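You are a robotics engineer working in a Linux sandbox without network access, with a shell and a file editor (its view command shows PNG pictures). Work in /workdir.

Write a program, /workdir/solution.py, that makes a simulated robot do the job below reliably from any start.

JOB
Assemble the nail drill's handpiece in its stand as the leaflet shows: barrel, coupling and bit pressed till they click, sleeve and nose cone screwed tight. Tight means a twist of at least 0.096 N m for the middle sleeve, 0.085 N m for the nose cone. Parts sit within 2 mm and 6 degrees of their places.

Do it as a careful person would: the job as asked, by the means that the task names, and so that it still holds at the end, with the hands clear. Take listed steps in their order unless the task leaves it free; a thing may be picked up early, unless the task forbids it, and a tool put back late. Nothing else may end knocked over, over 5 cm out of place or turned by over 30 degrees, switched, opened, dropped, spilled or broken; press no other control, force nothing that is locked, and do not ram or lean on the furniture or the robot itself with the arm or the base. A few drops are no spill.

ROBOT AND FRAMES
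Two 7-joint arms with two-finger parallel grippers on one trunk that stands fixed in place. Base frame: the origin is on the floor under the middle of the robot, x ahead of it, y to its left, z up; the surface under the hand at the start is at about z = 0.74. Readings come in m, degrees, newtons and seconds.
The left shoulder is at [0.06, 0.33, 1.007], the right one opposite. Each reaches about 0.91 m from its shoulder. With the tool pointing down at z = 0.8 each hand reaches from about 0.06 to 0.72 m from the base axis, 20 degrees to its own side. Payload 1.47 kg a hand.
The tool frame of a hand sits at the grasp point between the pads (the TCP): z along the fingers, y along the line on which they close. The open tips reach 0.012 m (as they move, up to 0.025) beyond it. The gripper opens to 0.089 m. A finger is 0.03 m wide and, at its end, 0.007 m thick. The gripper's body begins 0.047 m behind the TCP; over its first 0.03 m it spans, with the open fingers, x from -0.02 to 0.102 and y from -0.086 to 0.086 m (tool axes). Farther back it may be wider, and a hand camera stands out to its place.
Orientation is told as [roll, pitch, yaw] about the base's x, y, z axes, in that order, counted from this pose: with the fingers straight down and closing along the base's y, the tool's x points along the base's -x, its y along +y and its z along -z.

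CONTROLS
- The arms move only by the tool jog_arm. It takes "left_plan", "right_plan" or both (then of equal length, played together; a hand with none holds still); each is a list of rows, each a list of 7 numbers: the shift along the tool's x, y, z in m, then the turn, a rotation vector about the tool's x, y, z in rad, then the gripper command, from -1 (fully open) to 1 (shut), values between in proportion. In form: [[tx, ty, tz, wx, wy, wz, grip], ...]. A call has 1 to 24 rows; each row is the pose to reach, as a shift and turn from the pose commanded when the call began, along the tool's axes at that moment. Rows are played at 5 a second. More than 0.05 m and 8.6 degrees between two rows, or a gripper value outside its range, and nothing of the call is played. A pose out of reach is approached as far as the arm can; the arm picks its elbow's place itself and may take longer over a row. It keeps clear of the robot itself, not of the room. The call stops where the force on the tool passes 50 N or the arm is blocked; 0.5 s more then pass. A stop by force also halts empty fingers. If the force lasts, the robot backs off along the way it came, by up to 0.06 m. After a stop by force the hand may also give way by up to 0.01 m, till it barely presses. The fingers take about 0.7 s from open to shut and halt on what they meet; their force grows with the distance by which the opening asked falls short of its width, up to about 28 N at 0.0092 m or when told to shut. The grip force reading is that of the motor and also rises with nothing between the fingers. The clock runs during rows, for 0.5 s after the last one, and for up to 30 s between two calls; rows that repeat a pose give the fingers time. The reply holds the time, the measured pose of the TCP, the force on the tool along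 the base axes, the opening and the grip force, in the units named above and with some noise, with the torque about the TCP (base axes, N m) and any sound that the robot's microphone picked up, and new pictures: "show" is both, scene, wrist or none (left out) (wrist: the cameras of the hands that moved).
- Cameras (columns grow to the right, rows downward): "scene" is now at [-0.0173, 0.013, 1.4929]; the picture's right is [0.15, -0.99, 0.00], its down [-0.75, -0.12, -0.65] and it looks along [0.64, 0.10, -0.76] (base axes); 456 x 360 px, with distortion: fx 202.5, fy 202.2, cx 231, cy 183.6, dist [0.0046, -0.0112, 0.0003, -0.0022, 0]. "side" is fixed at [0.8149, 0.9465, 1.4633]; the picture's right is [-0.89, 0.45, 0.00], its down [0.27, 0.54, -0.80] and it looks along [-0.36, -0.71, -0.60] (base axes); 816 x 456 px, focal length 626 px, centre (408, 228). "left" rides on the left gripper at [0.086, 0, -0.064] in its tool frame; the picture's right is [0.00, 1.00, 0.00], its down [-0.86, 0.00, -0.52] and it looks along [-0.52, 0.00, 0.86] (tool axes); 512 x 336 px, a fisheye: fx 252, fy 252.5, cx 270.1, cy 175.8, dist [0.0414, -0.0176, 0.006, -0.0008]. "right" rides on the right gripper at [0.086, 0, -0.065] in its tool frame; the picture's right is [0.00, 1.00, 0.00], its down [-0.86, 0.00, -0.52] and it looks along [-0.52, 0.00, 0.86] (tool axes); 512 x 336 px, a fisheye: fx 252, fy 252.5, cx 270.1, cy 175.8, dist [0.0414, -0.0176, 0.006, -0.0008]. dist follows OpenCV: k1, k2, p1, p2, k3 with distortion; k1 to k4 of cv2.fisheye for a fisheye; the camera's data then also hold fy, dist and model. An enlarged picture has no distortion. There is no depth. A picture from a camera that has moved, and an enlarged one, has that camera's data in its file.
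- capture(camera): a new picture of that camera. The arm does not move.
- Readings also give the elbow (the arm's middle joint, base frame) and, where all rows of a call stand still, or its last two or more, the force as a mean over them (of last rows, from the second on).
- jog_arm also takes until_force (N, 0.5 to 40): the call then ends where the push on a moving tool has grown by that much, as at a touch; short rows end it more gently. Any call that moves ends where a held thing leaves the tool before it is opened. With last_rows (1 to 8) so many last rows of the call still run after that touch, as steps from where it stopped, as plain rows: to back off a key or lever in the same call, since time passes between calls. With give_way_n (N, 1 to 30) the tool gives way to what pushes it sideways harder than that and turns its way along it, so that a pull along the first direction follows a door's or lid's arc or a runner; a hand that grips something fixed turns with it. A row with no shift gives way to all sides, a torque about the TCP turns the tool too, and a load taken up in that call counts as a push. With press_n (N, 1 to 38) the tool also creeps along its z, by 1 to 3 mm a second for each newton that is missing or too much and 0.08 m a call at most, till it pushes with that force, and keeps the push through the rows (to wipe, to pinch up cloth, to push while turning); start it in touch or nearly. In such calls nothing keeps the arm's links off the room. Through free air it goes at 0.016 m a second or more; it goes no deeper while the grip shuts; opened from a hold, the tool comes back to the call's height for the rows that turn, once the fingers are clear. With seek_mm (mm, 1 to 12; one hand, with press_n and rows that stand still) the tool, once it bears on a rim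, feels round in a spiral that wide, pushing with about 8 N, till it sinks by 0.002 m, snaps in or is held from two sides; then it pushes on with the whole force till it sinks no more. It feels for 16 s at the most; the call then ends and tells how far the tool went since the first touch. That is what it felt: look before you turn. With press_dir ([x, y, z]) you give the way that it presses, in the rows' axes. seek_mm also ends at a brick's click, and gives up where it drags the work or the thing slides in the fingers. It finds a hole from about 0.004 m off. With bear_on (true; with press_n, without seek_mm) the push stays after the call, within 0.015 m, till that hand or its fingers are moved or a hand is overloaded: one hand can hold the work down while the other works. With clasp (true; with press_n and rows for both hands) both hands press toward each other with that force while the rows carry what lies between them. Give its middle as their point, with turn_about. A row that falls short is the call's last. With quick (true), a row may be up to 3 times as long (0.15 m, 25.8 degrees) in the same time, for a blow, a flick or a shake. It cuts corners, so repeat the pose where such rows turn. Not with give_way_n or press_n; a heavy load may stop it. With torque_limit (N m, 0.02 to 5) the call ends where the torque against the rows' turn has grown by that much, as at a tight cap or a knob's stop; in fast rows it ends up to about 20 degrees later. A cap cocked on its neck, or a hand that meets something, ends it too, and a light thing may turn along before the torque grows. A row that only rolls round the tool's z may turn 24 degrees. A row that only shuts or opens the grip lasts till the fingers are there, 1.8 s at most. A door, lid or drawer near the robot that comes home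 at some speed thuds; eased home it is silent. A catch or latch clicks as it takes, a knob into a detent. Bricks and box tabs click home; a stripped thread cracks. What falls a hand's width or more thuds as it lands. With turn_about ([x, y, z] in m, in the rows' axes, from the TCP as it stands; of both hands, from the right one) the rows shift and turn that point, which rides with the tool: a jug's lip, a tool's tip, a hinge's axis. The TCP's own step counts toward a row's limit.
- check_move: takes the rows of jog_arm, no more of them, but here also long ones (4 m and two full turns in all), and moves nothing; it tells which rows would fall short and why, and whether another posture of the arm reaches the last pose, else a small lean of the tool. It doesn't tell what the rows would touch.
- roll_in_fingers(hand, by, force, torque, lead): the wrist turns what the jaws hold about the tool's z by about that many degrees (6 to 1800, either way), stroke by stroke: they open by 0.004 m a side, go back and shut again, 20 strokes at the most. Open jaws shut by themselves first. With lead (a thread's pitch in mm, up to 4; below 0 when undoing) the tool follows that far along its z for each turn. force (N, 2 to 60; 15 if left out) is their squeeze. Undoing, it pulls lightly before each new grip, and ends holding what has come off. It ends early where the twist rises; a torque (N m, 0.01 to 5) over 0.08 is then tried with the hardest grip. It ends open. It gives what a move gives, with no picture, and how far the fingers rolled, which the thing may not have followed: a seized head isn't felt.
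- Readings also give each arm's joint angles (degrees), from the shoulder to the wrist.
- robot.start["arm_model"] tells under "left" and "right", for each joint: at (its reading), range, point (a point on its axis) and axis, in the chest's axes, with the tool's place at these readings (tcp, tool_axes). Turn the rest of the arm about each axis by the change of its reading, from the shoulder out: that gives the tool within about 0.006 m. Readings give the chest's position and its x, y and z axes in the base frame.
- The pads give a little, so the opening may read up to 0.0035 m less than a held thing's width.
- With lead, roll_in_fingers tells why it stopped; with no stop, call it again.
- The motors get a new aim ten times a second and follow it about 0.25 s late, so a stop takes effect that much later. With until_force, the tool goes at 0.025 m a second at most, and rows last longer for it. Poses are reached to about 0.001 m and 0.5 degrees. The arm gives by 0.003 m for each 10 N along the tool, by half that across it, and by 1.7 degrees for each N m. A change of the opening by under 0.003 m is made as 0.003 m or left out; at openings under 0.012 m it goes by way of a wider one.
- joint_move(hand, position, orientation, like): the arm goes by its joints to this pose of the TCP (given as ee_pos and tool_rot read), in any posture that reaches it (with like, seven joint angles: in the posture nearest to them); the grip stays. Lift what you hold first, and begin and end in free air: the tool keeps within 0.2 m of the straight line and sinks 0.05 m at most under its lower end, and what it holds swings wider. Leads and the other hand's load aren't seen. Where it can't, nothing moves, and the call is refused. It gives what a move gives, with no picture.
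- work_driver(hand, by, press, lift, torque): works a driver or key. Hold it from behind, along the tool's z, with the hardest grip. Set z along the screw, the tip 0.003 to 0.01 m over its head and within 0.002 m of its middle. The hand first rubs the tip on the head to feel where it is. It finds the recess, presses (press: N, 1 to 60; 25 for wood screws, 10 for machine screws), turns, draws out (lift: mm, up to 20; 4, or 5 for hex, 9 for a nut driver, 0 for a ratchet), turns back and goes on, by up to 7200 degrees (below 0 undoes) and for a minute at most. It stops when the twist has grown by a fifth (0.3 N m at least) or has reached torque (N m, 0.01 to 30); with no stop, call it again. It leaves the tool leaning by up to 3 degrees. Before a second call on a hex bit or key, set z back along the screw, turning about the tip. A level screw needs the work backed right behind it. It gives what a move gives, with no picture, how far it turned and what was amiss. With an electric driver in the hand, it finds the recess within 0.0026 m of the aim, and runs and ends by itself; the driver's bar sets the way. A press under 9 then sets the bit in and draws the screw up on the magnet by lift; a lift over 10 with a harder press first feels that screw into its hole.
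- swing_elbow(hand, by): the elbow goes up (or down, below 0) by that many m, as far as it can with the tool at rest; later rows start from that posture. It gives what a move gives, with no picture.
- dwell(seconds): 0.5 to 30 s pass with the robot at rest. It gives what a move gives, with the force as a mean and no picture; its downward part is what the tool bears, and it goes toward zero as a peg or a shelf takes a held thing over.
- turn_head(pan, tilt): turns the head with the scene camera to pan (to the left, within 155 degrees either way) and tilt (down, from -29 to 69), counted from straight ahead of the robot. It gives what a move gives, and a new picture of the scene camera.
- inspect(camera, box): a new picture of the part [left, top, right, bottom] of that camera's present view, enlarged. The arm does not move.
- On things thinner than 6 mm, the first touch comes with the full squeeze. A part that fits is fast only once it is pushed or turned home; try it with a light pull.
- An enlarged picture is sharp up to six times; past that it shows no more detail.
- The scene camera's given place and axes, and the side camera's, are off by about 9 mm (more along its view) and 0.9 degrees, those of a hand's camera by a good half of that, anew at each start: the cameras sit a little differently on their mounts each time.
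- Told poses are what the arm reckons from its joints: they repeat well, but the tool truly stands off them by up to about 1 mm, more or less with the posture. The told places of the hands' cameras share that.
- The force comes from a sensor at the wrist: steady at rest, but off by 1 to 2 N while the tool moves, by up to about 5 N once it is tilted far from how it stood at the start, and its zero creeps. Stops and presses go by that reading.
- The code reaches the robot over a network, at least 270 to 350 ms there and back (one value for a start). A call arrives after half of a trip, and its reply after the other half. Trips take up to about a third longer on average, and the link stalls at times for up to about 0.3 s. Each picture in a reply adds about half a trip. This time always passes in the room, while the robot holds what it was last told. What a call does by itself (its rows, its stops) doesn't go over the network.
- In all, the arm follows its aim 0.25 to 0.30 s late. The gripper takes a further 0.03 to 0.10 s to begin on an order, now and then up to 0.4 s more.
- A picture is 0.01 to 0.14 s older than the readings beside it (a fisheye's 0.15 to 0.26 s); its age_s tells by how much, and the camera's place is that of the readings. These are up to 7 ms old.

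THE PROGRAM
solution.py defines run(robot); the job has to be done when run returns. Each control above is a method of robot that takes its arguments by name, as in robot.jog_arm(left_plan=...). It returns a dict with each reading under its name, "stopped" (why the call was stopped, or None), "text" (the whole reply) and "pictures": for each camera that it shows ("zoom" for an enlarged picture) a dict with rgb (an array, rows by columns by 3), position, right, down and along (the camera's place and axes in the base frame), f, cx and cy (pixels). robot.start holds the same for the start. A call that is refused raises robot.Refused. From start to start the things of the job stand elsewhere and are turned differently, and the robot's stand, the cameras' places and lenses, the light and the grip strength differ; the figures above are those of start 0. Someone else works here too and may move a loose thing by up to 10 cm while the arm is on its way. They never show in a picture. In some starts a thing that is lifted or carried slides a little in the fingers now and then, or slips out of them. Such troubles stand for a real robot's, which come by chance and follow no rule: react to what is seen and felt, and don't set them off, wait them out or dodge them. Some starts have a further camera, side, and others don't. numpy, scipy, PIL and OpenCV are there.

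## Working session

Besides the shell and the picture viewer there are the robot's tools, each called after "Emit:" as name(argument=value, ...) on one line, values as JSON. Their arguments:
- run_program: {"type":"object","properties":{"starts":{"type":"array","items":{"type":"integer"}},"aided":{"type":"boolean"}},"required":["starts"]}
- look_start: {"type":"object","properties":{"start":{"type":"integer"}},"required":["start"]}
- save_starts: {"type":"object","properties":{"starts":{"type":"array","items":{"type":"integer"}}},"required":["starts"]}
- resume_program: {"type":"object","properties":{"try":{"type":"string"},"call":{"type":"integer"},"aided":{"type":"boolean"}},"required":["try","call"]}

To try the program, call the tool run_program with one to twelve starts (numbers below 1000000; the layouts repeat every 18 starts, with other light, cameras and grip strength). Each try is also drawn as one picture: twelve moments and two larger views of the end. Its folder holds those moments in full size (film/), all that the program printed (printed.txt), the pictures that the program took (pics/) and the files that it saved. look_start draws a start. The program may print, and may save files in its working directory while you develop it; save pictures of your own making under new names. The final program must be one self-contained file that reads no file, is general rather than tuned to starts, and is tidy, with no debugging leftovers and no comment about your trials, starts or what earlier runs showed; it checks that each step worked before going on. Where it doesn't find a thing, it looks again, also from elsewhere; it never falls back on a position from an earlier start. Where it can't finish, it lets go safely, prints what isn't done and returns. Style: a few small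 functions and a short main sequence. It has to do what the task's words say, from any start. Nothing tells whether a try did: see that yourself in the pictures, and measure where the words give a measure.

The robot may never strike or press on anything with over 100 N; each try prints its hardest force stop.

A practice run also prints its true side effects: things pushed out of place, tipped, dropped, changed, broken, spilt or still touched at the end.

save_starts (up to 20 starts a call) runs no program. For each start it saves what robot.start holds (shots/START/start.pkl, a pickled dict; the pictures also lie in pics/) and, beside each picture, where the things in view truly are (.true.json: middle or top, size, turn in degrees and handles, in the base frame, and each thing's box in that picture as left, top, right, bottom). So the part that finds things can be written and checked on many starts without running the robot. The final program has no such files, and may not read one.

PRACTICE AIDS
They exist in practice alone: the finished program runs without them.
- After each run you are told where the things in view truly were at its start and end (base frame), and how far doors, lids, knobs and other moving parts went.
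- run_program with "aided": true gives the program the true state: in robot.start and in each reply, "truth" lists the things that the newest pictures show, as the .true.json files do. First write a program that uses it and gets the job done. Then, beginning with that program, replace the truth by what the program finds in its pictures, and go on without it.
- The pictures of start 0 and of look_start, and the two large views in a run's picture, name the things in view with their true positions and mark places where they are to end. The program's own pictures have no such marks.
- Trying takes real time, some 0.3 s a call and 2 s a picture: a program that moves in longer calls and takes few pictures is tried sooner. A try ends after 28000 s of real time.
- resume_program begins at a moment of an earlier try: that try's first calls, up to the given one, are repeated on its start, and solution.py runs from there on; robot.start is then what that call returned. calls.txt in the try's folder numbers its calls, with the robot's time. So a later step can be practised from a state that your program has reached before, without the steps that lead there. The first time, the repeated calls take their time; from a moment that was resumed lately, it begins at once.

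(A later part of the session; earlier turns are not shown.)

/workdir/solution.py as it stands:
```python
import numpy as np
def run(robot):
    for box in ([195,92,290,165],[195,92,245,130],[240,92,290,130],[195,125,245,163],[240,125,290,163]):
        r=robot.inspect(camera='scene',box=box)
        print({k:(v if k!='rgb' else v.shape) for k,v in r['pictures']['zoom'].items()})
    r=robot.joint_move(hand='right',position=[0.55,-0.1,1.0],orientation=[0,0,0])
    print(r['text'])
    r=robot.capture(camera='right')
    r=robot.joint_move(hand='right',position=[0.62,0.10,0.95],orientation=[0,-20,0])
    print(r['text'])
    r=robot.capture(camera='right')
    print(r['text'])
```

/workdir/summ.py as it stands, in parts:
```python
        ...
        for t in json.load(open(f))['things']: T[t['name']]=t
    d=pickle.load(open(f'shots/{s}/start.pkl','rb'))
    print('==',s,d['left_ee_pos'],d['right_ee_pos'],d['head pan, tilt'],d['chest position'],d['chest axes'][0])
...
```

Emit:
run_program(starts=[0], aided=true)

```text
start 0: the program ran to its end; ended at 8 s after 9 calls; force stops 0; side effects: none; picture: runs/002_start0/film.png
truly, at the start (base frame, m): handpiece stand middle [0.652, 0.15, 0.772], turned -90.0 degrees; drill motor middle [0.617, 0.354, 0.783], turned -39.0 degrees; ball bearing middle [0.692, 0.05, 0.76], turned -90.0 degrees; chuck spindle middle [0.692, -0.015, 0.777], turned -90.0 degrees; lock ring middle [0.735, -0.118, 0.758], turned -78.0 degrees; handpiece barrel middle [0.698, 0.413, 0.762], turned -119.0 degrees; shaft coupling middle [0.735, 0.124, 0.755], turned -99.0 degrees; middle sleeve middle [0.749, 0.228, 0.761], turned -5.0 degrees; nose cone middle [0.699, -0.158, 0.752], turned 168.0 degrees; carbide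 barrel bit middle [0.606, -0.05, 0.769], turned -90.0 degrees; pink t-shirt middle [0.749, -0.267, 0.784], its own corners (two of the hem, then the upper outer ends) [[0.655, -0.275, 0.743], [0.759, -0.249, 0.742], [0.668, -0.396, 0.752], [0.68, -0.208, 0.741]], the middle of its top edge [0.859, -0.299, 0.745], 12% lying open; handpiece lesson board middle [0.642, 0.15, 0.755], turned -90.0 degrees
truly, at the end (base frame, m): handpiece stand middle [0.652, 0.15, 0.772], turned -90.0 degrees; drill motor middle [0.617, 0.354, 0.783], turned -39.0 degrees; ball bearing middle [0.692, 0.05, 0.76], turned -90.0 degrees; chuck spindle middle [0.692, -0.015, 0.777], turned -90.0 degrees; lock ring middle [0.735, -0.118, 0.758], turned -78.0 degrees; handpiece barrel middle [0.698, 0.413, 0.762], turned -119.0 degrees; shaft coupling middle [0.735, 0.124, 0.755], turned -99.0 degrees; middle sleeve middle [0.749, 0.228, 0.761], turned -5.0 degrees; nose cone middle [0.699, -0.158, 0.752], turned 168.0 degrees; carbide barrel bit middle [0.606, -0.05, 0.769], turned -90.0 degrees; handpiece lesson board middle [0.642, 0.15, 0.755], turned -90.0 degrees; leaflet middle [0.906, 0.114, 0.873], turned -86.0 degrees; pink t-shirt middle [0.749, -0.267, 0.784], its own corners (two of the hem, then the upper outer ends) [[0.655, -0.275, 0.743], [0.759, -0.249, 0.742], [0.668, -0.396, 0.752], [0.68, -0.208, 0.741]], the middle of its top edge [0.859, -0.299, 0.745], 12% lying open
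028, 'rgb': (360, 456, 3)}
{'position': array([-0.0173,  0.013 ,  1.4929]), 'right': array([ 0.1517, -0.9884,  0.    ]), 'down': array([-0.753 , -0.1156, -0.6478]), 'along': array([ 0.6404,  0.0983, -0.7618]), 'f': 1845.3, 'cx': 327.7, 'cy': 842.5, 'age_s': 0.026, 'rgb': (360, 456, 3)}
{'position': array([-0.0173,  0.013 ,  1.4929]), 'right': array([ 0.1517, -0.9884,  0.    ]), 'down': array([-0.753 , -0.1156, -0.6478]), 'along': array([ 0.6404,  0.0983, -0.7618]), 'f': 1842.1, 'cx': -82.5, 'cy': 842.1, 'age_s': 0.021, 'rgb': (360, 456, 3)}
{'position': array([-0.0173,  0.013 ,  1.4929]), 'right': array([ 0.1517, -0.9884,  0.    ]), 'down': array([-0.753 , -0.1156, -0.6478]), 'along': array([ 0.6404,  0.0983, -0.7618]), 'f': 1845.3, 'cx': 327.7, 'cy': 541.2, 'age_s': 0.042, 'rgb': (360, 456, 3)}
{'position': array([-0.0173,  0.013 ,  1.4929]), 'right': array([ 0.1517, -0.9884,  0.    ]), 'down': array([-0.753 , -0.1156, -0.6478]), 'along': array([ 0.6404,  0.0983, -0.7618]), 'f': 1838.9, 'cx': -81.6, 'cy': 540.3, 'age_s': 0.024, 'rgb': (360, 456, 3)}
time: 4.6
left_ee_pos: [0.3376, 0.6184, 1.0979]
left_tool_rot: [0.0, 0.0, 0.0]
left_contact_force: [0.0, 0.2, 0.1]
left_moment: [-0.03, -0.01, 0.01]
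left_width: 0.0888
left_finger_force: 0.0
left_joint angles: [-55.0, -15.0, 7.5, 110.9, 2.0, 84.0, 132.1]
left_elbow: [0.0509, 0.305, 1.3032]
right_ee_pos: [0.5498, -0.0992, 1.0001]
right_tool_rot: [-0.1, 0.2, 0.2]
right_contact_force: [0.0, 0.0, -0.1]
right_moment: [0.0, 0.0, 0.0]
right_width: 0.0888
right_finger_force: 0.0
right_joint angles: [10.9, 13.4, 16.2, 95.3, -3.9, 72.0, -152.3]
right_elbow: [0.1719, -0.2942, 1.2801]
chest position: [-0.0, -0.0, 1.0069]
chest axes: [[1.0, 0.0, 0.0], [0.0, 1.0, 0.0], [0.0, 0.0, 1.0]]
head pan, tilt: [8.7, 49.6]
time: 7.0
left_ee_pos: [0.337, 0.6189, 1.098]
left_tool_rot: [0.0, 0.0, 0.1]
left_contact_force: [-0.2, 0.0, 0.3]
left_moment: [0.01, -0.03, 0.0]
left_width: 0.0888
left_finger_force: 0.1
left_joint angles: [-55.0, -15.0, 7.5, 110.9, 1.9, 84.0, 132.1]
left_elbow: [0.0509, 0.305, 1.3032]
right_ee_pos: [0.6193, 0.1003, 0.9501]
right_tool_rot: [-0.2, -19.9, 0.2]
right_contact_force: [0.0, 0.1, 0.0]
right_moment: [-0.01, 0.0, 0.0]
right_width: 0.0888
right_finger_force: 0.0
right_joint angles: [36.9, 37.6, 6.4, 72.2, -20.4, 56.8, -129.5]
right_elbow: [0.233, -0.1929, 1.207]
chest position: [-0.0001, 0.0001, 1.0069]
chest axes: [[1.0, 0.0002, 0.0], [-0.0002, 1.0, 0.0], [0.0, 0.0, 1.0]]
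head pan, tilt: [8.7, 49.6]
taken
```

```bash
cd /workdir; ls -R runs/002_start0; cat runs/002_start0/calls.txt; python3 -c "
from PIL import Image
import glob
fs=sorted(glob.glob('runs/002_start0/pics/*zoom*.png'))
print(fs)
im=Image.new('RGB',(912*2,720*2))
for i,f in enumerate(fs[1:5]):
    im.paste(Image.open(f).resize((912,720),Image.BICUBIC),((i%2)*912,(i//2)*720))
im.save('/tmp/a.png')
"
```

```text
runs/002_start0:
calls.txt
film
film.png
pics
printed.txt
solution.py

runs/002_start0/film:
00_0s.png
01_0s.png
02_0s.png
03_7s.png
04_7s.png
05_7s.png
06_7s.png
07_7s.png
08_7s.png
09_8s.png
10_8s.png
11_8s.png

runs/002_start0/pics:
000_left.json
000_left.png
000_right.json
000_right.png
000_scene.json
000_scene.png
000_side.json
000_side.png
001_zoom.json
001_zoom.png
002_zoom.json
002_zoom.png
003_zoom.json
003_zoom.png
004_zoom.json
004_zoom.png
005_zoom.json
005_zoom.png
007_right.json
007_right.png
010_right.json
010_right.png
1 0.2 s inspect
2 0.8 s inspect
3 1.3 s inspect
4 1.9 s inspect
5 2.4 s inspect
6 4.6 s joint_move
7 5.0 s capture
8 7.0 s joint_move
9 7.3 s capture
['runs/002_start0/pics/001_zoom.png', 'runs/002_start0/pics/002_zoom.png', 'runs/002_start0/pics/003_zoom.png', 'runs/002_start0/pics/004_zoom.png', 'runs/002_start0/pics/005_zoom.png']
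```

View /tmp/a.png

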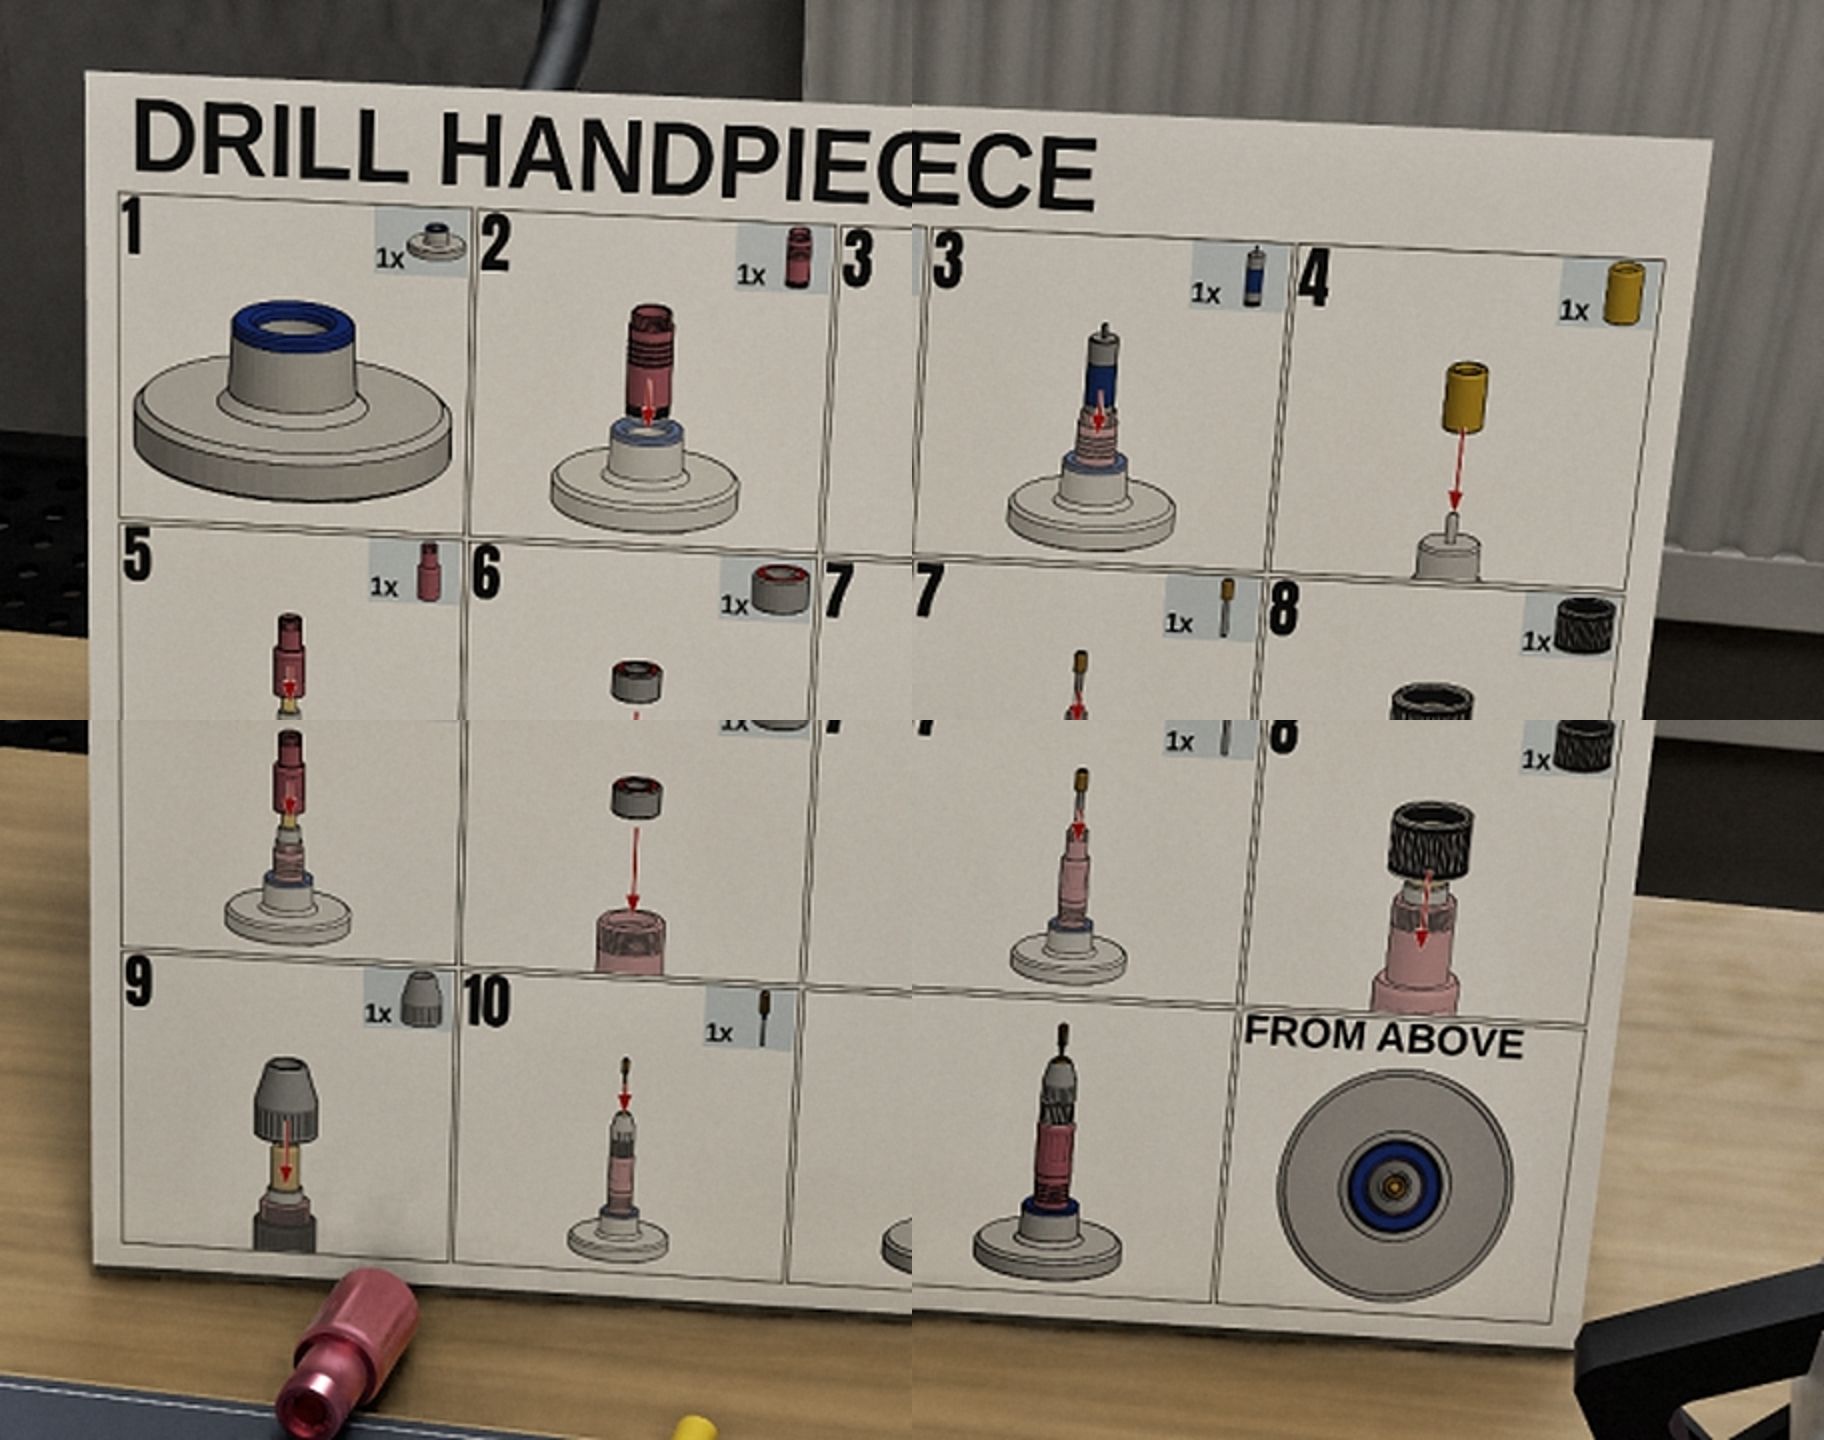

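View /workdir/runs/002_start0/pics/010_right.png

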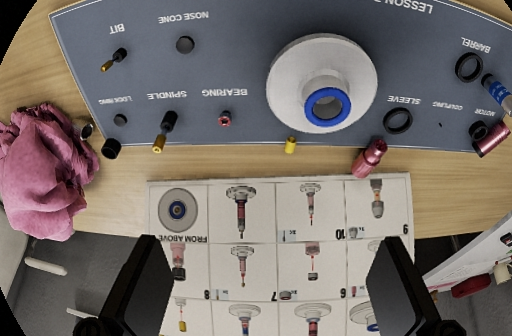

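View /workdir/runs/002_start0/film.png

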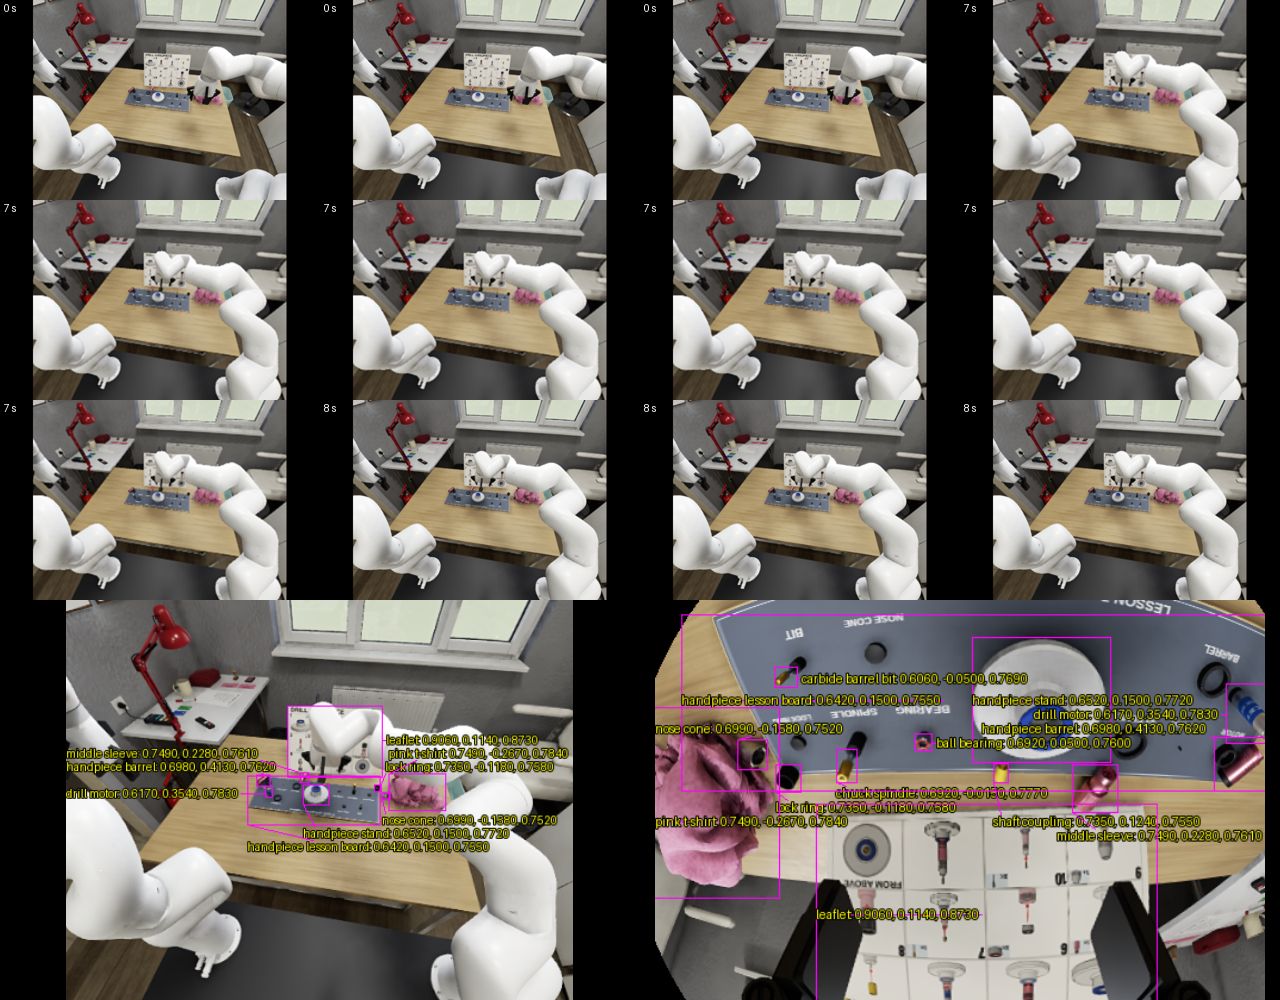

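```bash
mkdir -p /workdir/dev; cd /workdir; cat > dev/base.py <<'E'
import numpy as np, cv2, pickle
from scipy.spatial.transform import Rotation as Rot
R0=np.diag([-1.,1,-1]); UP=np.array([0,0,1.])
def unit(v): v=np.asarray(v,float); return v/np.linalg.norm(v)
def R_of(rpy): return Rot.from_euler('xyz',rpy,degrees=True).as_matrix()@R0
def rpy_of(R):
    import warnings
    with warnings.catch_warnings():
        warnings.simplefilter('ignore')
        return Rot.from_matrix(R@R0).as_euler('xyz',degrees=True).tolist()
def project(c,P):
    P=np.asarray(P,float); Q=(P-c['position'])@np.array([c['right'],c['down'],c['along']]).T
    if c.get('model')=='fisheye':
        r=np.hypot(Q[...,0],Q[...,1])+1e-12; t=np.arctan2(r,Q[...,2]); k=c['dist']
        s=t*(1+k[0]*t**2+k[1]*t**4+k[2]*t**6+k[3]*t**8)/r
    else: s=1/Q[...,2]
    return np.stack([c['cx']+c['f']*s*Q[...,0],c['cy']+c.get('fy',c['f'])*s*Q[...,1]],-1)
class Dev:
    def __init__(s,robot):
        s.r=robot; s.last=robot.start; s.grip={'left':-1,'right':-1}; s.log=[]; s.truth={}
        s.note(robot.start)
    def note(s,r):
        if 'left_ee_pos' in r: s.last=r
        t=r.get('truth')
        if t:
            for x in (t['things'] if isinstance(t,dict) and 'things' in t else t):
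                if isinstance(x,dict): s.truth[x['name']]=x
        return r
    def pose(s,h): return np.array(s.last[h+'_ee_pos']),R_of(s.last[h+'_tool_rot'])
    def jm(s,h,p,R,**k):
        return s.note(s.r.joint_move(hand=h,position=list(map(float,p)),orientation=rpy_of(R),**k))
    def go(s,h,p=None,R=None,grip=None,step=0.04,hold=0,**k):
        p0,Ra=s.pose(h)
        p=p0 if p is None else np.asarray(p,float); R=Ra if R is None else R
        if grip is not None: s.grip[h]=grip
        d=Ra.T@(p-p0); w=Rot.from_matrix(Ra.T@R).as_rotvec()
        n=int(max(1,np.ceil(np.linalg.norm(d)/step),np.ceil(np.linalg.norm(w)/0.14)))
        rows=[[*map(float,d*i/n),*map(float,w*i/n),float(s.grip[h])] for i in range(1,n+1)]
        rows+=[rows[-1]]*hold
        if len(rows)>24:
            s.note(s.r.jog_arm(**{h+'_plan':rows[:20]},**k)); return s.go(h,p,R,step=step,hold=hold,**k)
        return s.note(s.r.jog_arm(**{h+'_plan':rows},**k))
    def cap(s,h,tag=''):
        r=s.note(s.r.capture(camera=h)); c=r['pictures'][h]; s.log.append((tag,h,c,{k:v for k,v in s.last.items() if k not in('pictures','arm_model')})); return c
    def zoom(s,h,box,tag=''):
        r=s.note(s.r.inspect(camera=h,box=[int(round(b)) for b in box])); c=r['pictures']['zoom']; s.log.append((tag,h,c,{k:v for k,v in s.last.items() if k not in('pictures','arm_model')})); return c
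    def cam(s,h):
        p,R=s.pose(h)
        return dict(position=p+R@[0.086,0,-0.0645],right=R@[0,1,0],down=R@[-0.8565,0,-0.516],along=R@[-0.516,0,0.8565],f=252.,fy=252.5,cx=270.1,cy=175.8,dist=[0.0414,-0.0176,0.006,-0.0008],model='fisheye')
    def zoom_at(s,h,P,size,tag=''):
        c=s.cam(h); u=project(c,P); w=max(43,252*size/2/np.linalg.norm(P-c['position'])); 
        return s.zoom(h,[max(0,u[0]-w),max(0,u[1]-w*.656),min(512,u[0]+w),min(336,u[1]+w*.656)],tag)
    def save(s): pickle.dump(s.log,open('log.pkl','wb'))
def frame(az,tilt):
    "tool tilted by tilt (deg) towards azimuth az; camera on the upper side for tilt>0"
    return Rot.from_euler('z',az,degrees=True).as_matrix()@Rot.from_euler('y',-tilt,degrees=True).as_matrix()@R0@np.diag([-1.,-1,1])
def look_pose(P,az,tilt,dist):
    R=frame(az,tilt); cam=np.asarray(P)-dist*(R@[-0.516,0,0.8565]); return cam-R@[0.086,0,-0.0645],R
E
cat > dev/e1.py <<'E'
def run(robot):
    d=Dev(robot)
    print(str(robot.start.get('truth'))[:600])
    T=d.truth
    d.jm('right',[0.4,-0.35,1.0],R0)
    for h,names in (('left',['handpiece barrel','drill motor','middle sleeve','handpiece stand','shaft coupling']),('right',['ball bearing','chuck spindle','carbide barrel bit','lock ring','nose cone'])):
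        for n in names:
            P=np.array(T[n]['centre'])
            az=-15 if h=='left' else 15
            for tilt,dist in ((31,0.19),):
                R=frame(az,tilt)@np.diag([-1.,-1,1])
                cam=P-dist*(R@[-0.516,0,0.8565]); p=cam-R@[0.086,0,-0.0645]
                print(n,p)
                try:
                    r=d.jm(h,p,R)
                except robot.Refused as e:
                    print('refused',e); continue
                c=d.zoom_at(h,P,max(T[n]['size'])*1.7,n)
                print(n,d.last[h+'_joint angles'],{k:v for k,v in c.items() if k!='rgb'})
        d.jm(h,[0.4,0.4 if h=='left' else -0.4,1.0],R0)
    d.save()
E
cat > mk.sh <<'E'
#!/bin/bash
cat "$@" > /workdir/solution.py
E
chmod +x mk.sh; ./mk.sh dev/base.py dev/e1.py; python3 -c "
exec(open('dev/base.py').read())
print(frame(0,30).round(2), frame(0,0).round(2))"
```

```text
[[ 0.87  0.    0.5 ]
 [ 0.   -1.    0.  ]
 [ 0.5   0.   -0.87]] [[ 1.  0.  0.]
 [ 0. -1.  0.]
 [ 0.  0. -1.]]
```

Emit:
run_program(starts=[0], aided=true)

```text
start 0: the program ran to its end; ended at 35 s after 23 calls; force stops 0; side effects: none; picture: runs/003_start0/film.png
truly, at the start (base frame, m): handpiece stand middle [0.652, 0.15, 0.772], turned -90.0 degrees; drill motor middle [0.617, 0.354, 0.783], turned -39.0 degrees; ball bearing middle [0.692, 0.05, 0.76], turned -90.0 degrees; chuck spindle middle [0.692, -0.015, 0.777], turned -90.0 degrees; lock ring middle [0.735, -0.118, 0.758], turned -78.0 degrees; handpiece barrel middle [0.698, 0.413, 0.762], turned -119.0 degrees; shaft coupling middle [0.735, 0.124, 0.755], turned -99.0 degrees; middle sleeve middle [0.749, 0.228, 0.761], turned -5.0 degrees; nose cone middle [0.699, -0.158, 0.752], turned 168.0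 degrees; carbide barrel bit middle [0.606, -0.05, 0.769], turned -90.0 degrees; pink t-shirt middle [0.749, -0.267, 0.784], its own corners (two of the hem, then the upper outer ends) [[0.655, -0.275, 0.743], [0.759, -0.249, 0.742], [0.668, -0.396, 0.752], [0.68, -0.208, 0.741]], the middle of its top edge [0.859, -0.299, 0.745], 12% lying open; handpiece lesson board middle [0.642, 0.15, 0.755], turned -90.0 degrees
truly, at the end (base frame, m): handpiece stand middle [0.652, 0.15, 0.772], turned -90.0 degrees; drill motor middle [0.617, 0.354, 0.783], turned -39.0 degrees; ball bearing middle [0.692, 0.05, 0.76], turned -90.0 degrees; chuck spindle middle [0.692, -0.015, 0.777], turned -90.0 degrees; lock ring middle [0.735, -0.118, 0.758], turned -78.0 degrees; handpiece barrel middle [0.698, 0.413, 0.762], turned -119.0 degrees; shaft coupling middle [0.735, 0.124, 0.755], turned -99.0 degrees; middle sleeve middle [0.749, 0.228, 0.761], turned -5.0 degrees; nose cone middle [0.699, -0.158, 0.752], turned 168.0 degrees; carbide barrel bit middle [0.606, -0.05, 0.769], turned -90.0 degrees; handpiece lesson board middle [0.642, 0.15, 0.755], turned -90.0 degrees; pink t-shirt middle [0.749, -0.267, 0.783], its own corners (two of the hem, then the upper outer ends) [[0.655, -0.275, 0.743], [0.759, -0.249, 0.742], [0.67, -0.397, 0.752], [0.68, -0.208, 0.741]], the middle of its top edge [0.859, -0.299, 0.745], 12% lying open
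), 'f': 833.5, 'cx': 257.9, 'cy': 253.3, 'age_s': 0.181}
handpiece stand [0.59316057 0.16576598 0.85000277]
handpiece stand [63.2, 21.1, -40.2, 129.3, 59.3, 7.2, 136.1] {'position': array([0.4899, 0.1946, 0.8609]), 'right': array([ 0.2593,  0.9658, -0.0019]), 'down': array([ 0.449 , -0.1189,  0.8856]), 'along': array([ 0.855 , -0.2304, -0.4645]), 'f': 468.1, 'cx': 259.7, 'cy': 255.3, 'age_s': 0.174}
shaft coupling [0.67616057 0.13976598 0.83300277]
shaft coupling [55.4, 37.6, -38.0, 109.2, 62.5, 16.4, 137.4] {'position': array([0.5727, 0.1681, 0.8437]), 'right': array([ 0.2607,  0.9654, -0.0019]), 'down': array([ 0.4495, -0.1195,  0.8852]), 'along': array([ 0.8544, -0.2317, -0.4651]), 'f': 1480.9, 'cx': 262.5, 'cy': 251.7, 'age_s': 0.176}
ball bearing [0.63316057 0.03423402 0.83800277]
ball bearing [35.4, 34.0, -3.5, 103.1, -29.0, 15.0, -135.7] {'position': array([0.5298, 0.0064, 0.8501]), 'right': array([-2.569e-01,  9.664e-01,  4.000e-04]), 'down': array([0.4528, 0.1201, 0.8835]), 'along': array([ 0.8538,  0.2271, -0.4684]), 'f': 1480.9, 'cx': 250.6, 'cy': 263.6, 'age_s': 0.207}
chuck spindle [ 0.63316057 -0.03076598  0.85500277]
chuck spindle [27.3, 26.9, -0.8, 112.3, -28.8, 11.6, -141.5] {'position': array([ 0.5296, -0.0581,  0.8664]), 'right': array([-2.574e-01,  9.663e-01,  9.000e-04]), 'down': array([0.4528, 0.1199, 0.8835]), 'along': array([ 0.8536,  0.2278, -0.4684]), 'f': 995.9, 'cx': 256.3, 'cy': 252.8, 'age_s': 0.239}
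carbide barrel bit [ 0.54716057 -0.06576598  0.84700277]
carbide barrel bit [22.8, 14.9, 1.6, 130.4, -53.4, 6.4, -119.0] {'position': array([ 0.4436, -0.0934,  0.8584]), 'right': array([-2.572e-01,  9.664e-01,  6.000e-04]), 'down': array([0.4497, 0.1191, 0.8852]), 'along': array([ 0.8553,  0.2279, -0.4653]), 'f': 1415.3, 'cx': 256.5, 'cy': 257.6, 'age_s': 0.226}
lock ring [ 0.67616057 -0.13376598  0.83600277]
lock ring [-11.9, 34.0, 28.9, 109.4, -56.1, 14.7, -135.3] {'position': array([ 0.5736, -0.1616,  0.8472]), 'right': array([-0.2613,  0.9653, -0.0029]), 'down': array([0.4514, 0.1248, 0.8835]), 'along': array([ 0.8532,  0.2295, -0.4683]), 'f': 1480.9, 'cx': 256.5, 'cy': 254.3, 'age_s': 0.239}
nose cone [ 0.64016057 -0.17376598  0.83000277]
nose cone [-16.1, 27.8, 26.8, 119.7, -59.2, 8.0, -133.6] {'position': array([ 0.5374, -0.2016,  0.8413]), 'right': array([-0.2605,  0.9655, -0.0033]), 'down': array([0.451 , 0.1246, 0.8838]), 'along': array([ 0.8537,  0.2288, -0.4678]), 'f': 1480.9, 'cx': 256.5, 'cy': 254.3, 'age_s': 0.211}
```

```bash
cd /workdir; head -c 900 runs/003_start0/printed.txt; ls runs/003_start0; cat > dev/sheet.py <<'E'
import sys,glob
from PIL import Image,ImageDraw
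cols=int(sys.argv[1]); sc=float(sys.argv[2]); fs=sys.argv[3:]
ims=[Image.open(f).convert('RGB') for f in fs]
w=int(max(i.width for i in ims)*sc);h=int(max(i.height for i in ims)*sc)
S=Image.new('RGB',(w*cols,h*((len(ims)+cols-1)//cols)))
for k,(i,f) in enumerate(zip(ims,fs)):
    j=i.resize((int(i.width*sc),int(i.height*sc)),Image.BICUBIC)
    ImageDraw.Draw(j).text((2,2),f.split('/')[-1][:-4],fill=(255,255,0))
    S.paste(j,((k%cols)*w,(k//cols)*h))
S.save('/tmp/a.png')
E
python3 dev/sheet.py 3 1 runs/003_start0/pics/*zoom.png
```

```text
[{'name': 'handpiece stand', 'centre': [0.652, 0.15, 0.772], 'size': [0.11, 0.11, 0.046], 'yaw': -90.0, 'tilt': 0, 'foot_top_z': [0.749, 0.795]}, {'name': 'drill motor', 'centre': [0.617, 0.354, 0.783], 'size': [0.019, 0.019, 0.069], 'yaw': -39.0, 'tilt': 0, 'foot_top_z': [0.749, 0.818]}, {'name': 'ball bearing', 'centre': [0.692, 0.05, 0.76], 'size': [0.014, 0.013, 0.008], 'yaw': -90.0, 'tilt': 0, 'foot_top_z': [0.756, 0.764]}, {'name': 'chuck spindle', 'centre': [0.692, -0.015, 0.777], 'size': [0.011, 0.011, 0.056], 'yaw': -90.0, 'tilt': 0, 'foot_top_z': [0.749, 0.805]}, {'name': 'lock ring'
handpiece barrel [0.63916057 0.42876598 0.84000277]
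handpiece barrel [7.4, 22.0, -17.6, 119.9, 62.7, 20.3, 101.2] {'position': array([0.5358, 0.4558, 0.8511]), 'right': array([ 0.2614,  0.9652, -0.0028]), 'down': array([ 0.4545, -0.1205,  0.8826]), 'along': array([ 0.8515, -0.2319, -0.4702]), 'f': calls.txt
film
film.png
log.pkl
pics
printed.txt
solution.py
```

View /tmp/a.png

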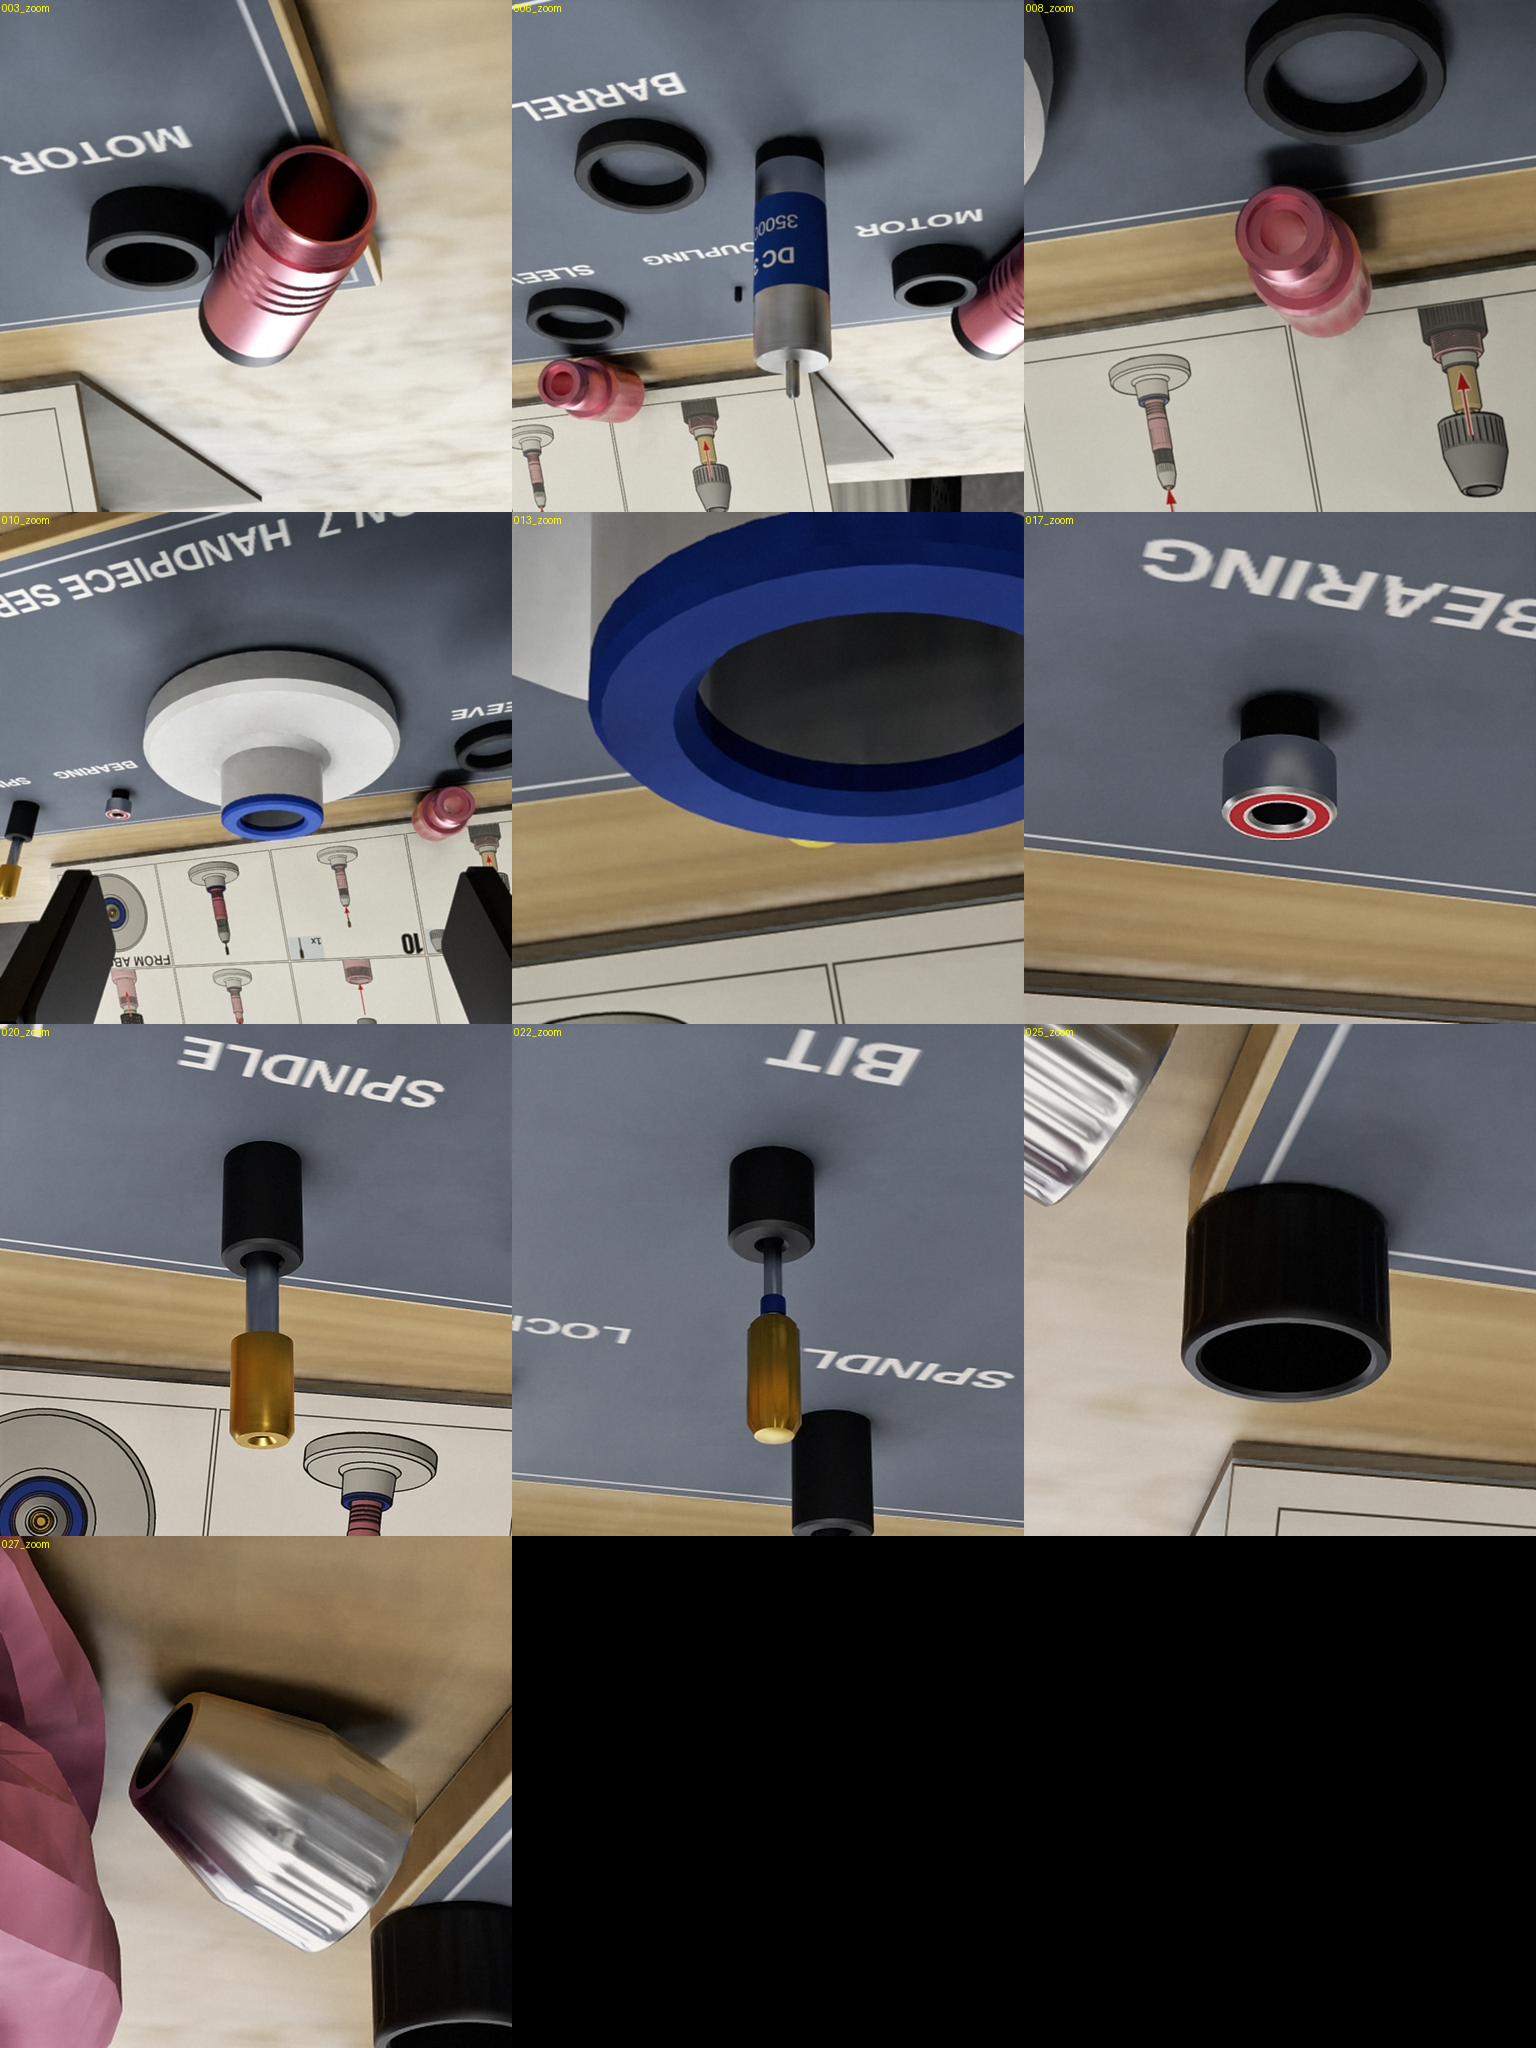

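```bash
cd /workdir; python3 - <<'E'
import pickle,numpy as np,cv2,json,os
ims=[]
for s in range(18):
    d=pickle.load(open(f'shots/{s}/start.pkl','rb'))
    P=d['pictures']
    print(s,list(P),[ (P[c]['rgb'].shape[:2],P[c]['f'],P[c]['cx'],P[c]['cy']) for c in ('scene','left','right')], [ (np.array(P[c]['position'])-d[c+'_ee_pos']).round(4).tolist() for c in ('left','right')]) if s<5 else 0
    c=P['side']; 
    T={t['name']:t for t in json.load(open(f'shots/{s}/pics/000_side.true.json'))['things']}
    b=np.array([t['box'] for n,t in T.items() if n!='leaflet']); x0,y0=b[:,:2].min(0);x1,y1=b[:,2:].max(0)
    cx,cy=(x0+x1)/2,(y0+y1)/2; w=max(x1-x0,(y1-y0)*4/3)*1.1; k=400/w
    im=cv2.warpAffine(c['rgb'],np.array([[k,0,200-k*cx],[0,k,150-k*cy]]),(400,300),flags=cv2.INTER_CUBIC)
    cv2.putText(im,str(s),(5,20),0,0.7,(255,255,0),2)
    ims.append(im)
ims+= [ims[0]*0]*2
cv2.imwrite('/tmp/a.png',np.vstack([np.hstack(ims[i:i+4]) for i in range(0,20,4)])[...,::-1])
E
```

```text
0 ['scene', 'right', 'left', 'side'] [((360, 456), 202.5, 231.0, 183.6), ((336, 512), 252.0, 270.1, 175.8), ((336, 512), 252.0, 270.1, 175.8)] [[-0.0858, -0.0004, 0.0645], [-0.0858, -0.0001, 0.0648]]
1 ['scene', 'right', 'left', 'side'] [((360, 456), 218.5, 231.0, 183.6), ((336, 512), 252.0, 270.1, 175.8), ((336, 512), 252.0, 270.1, 175.8)] [[-0.0863, -0.0005, 0.065], [-0.0858, -0.0003, 0.0649]]
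2 ['scene', 'right', 'left', 'side'] [((360, 456), 210.4, 231.0, 183.6), ((336, 512), 252.0, 270.1, 175.8), ((336, 512), 252.0, 270.1, 175.8)] [[-0.0862, -0.0009, 0.0649], [-0.0859, -0.0001, 0.0647]]
3 ['scene', 'right', 'left', 'side'] [((360, 456), 216.1, 231.0, 183.6), ((336, 512), 252.0, 270.1, 175.8), ((336, 512), 252.0, 270.1, 175.8)] [[-0.0864, -0.0007, 0.065], [-0.0856, -0.0001, 0.0649]]Traceback (most recent call last):
  File "<stdin>", line 9, in <module>
KeyError: 'box'
```

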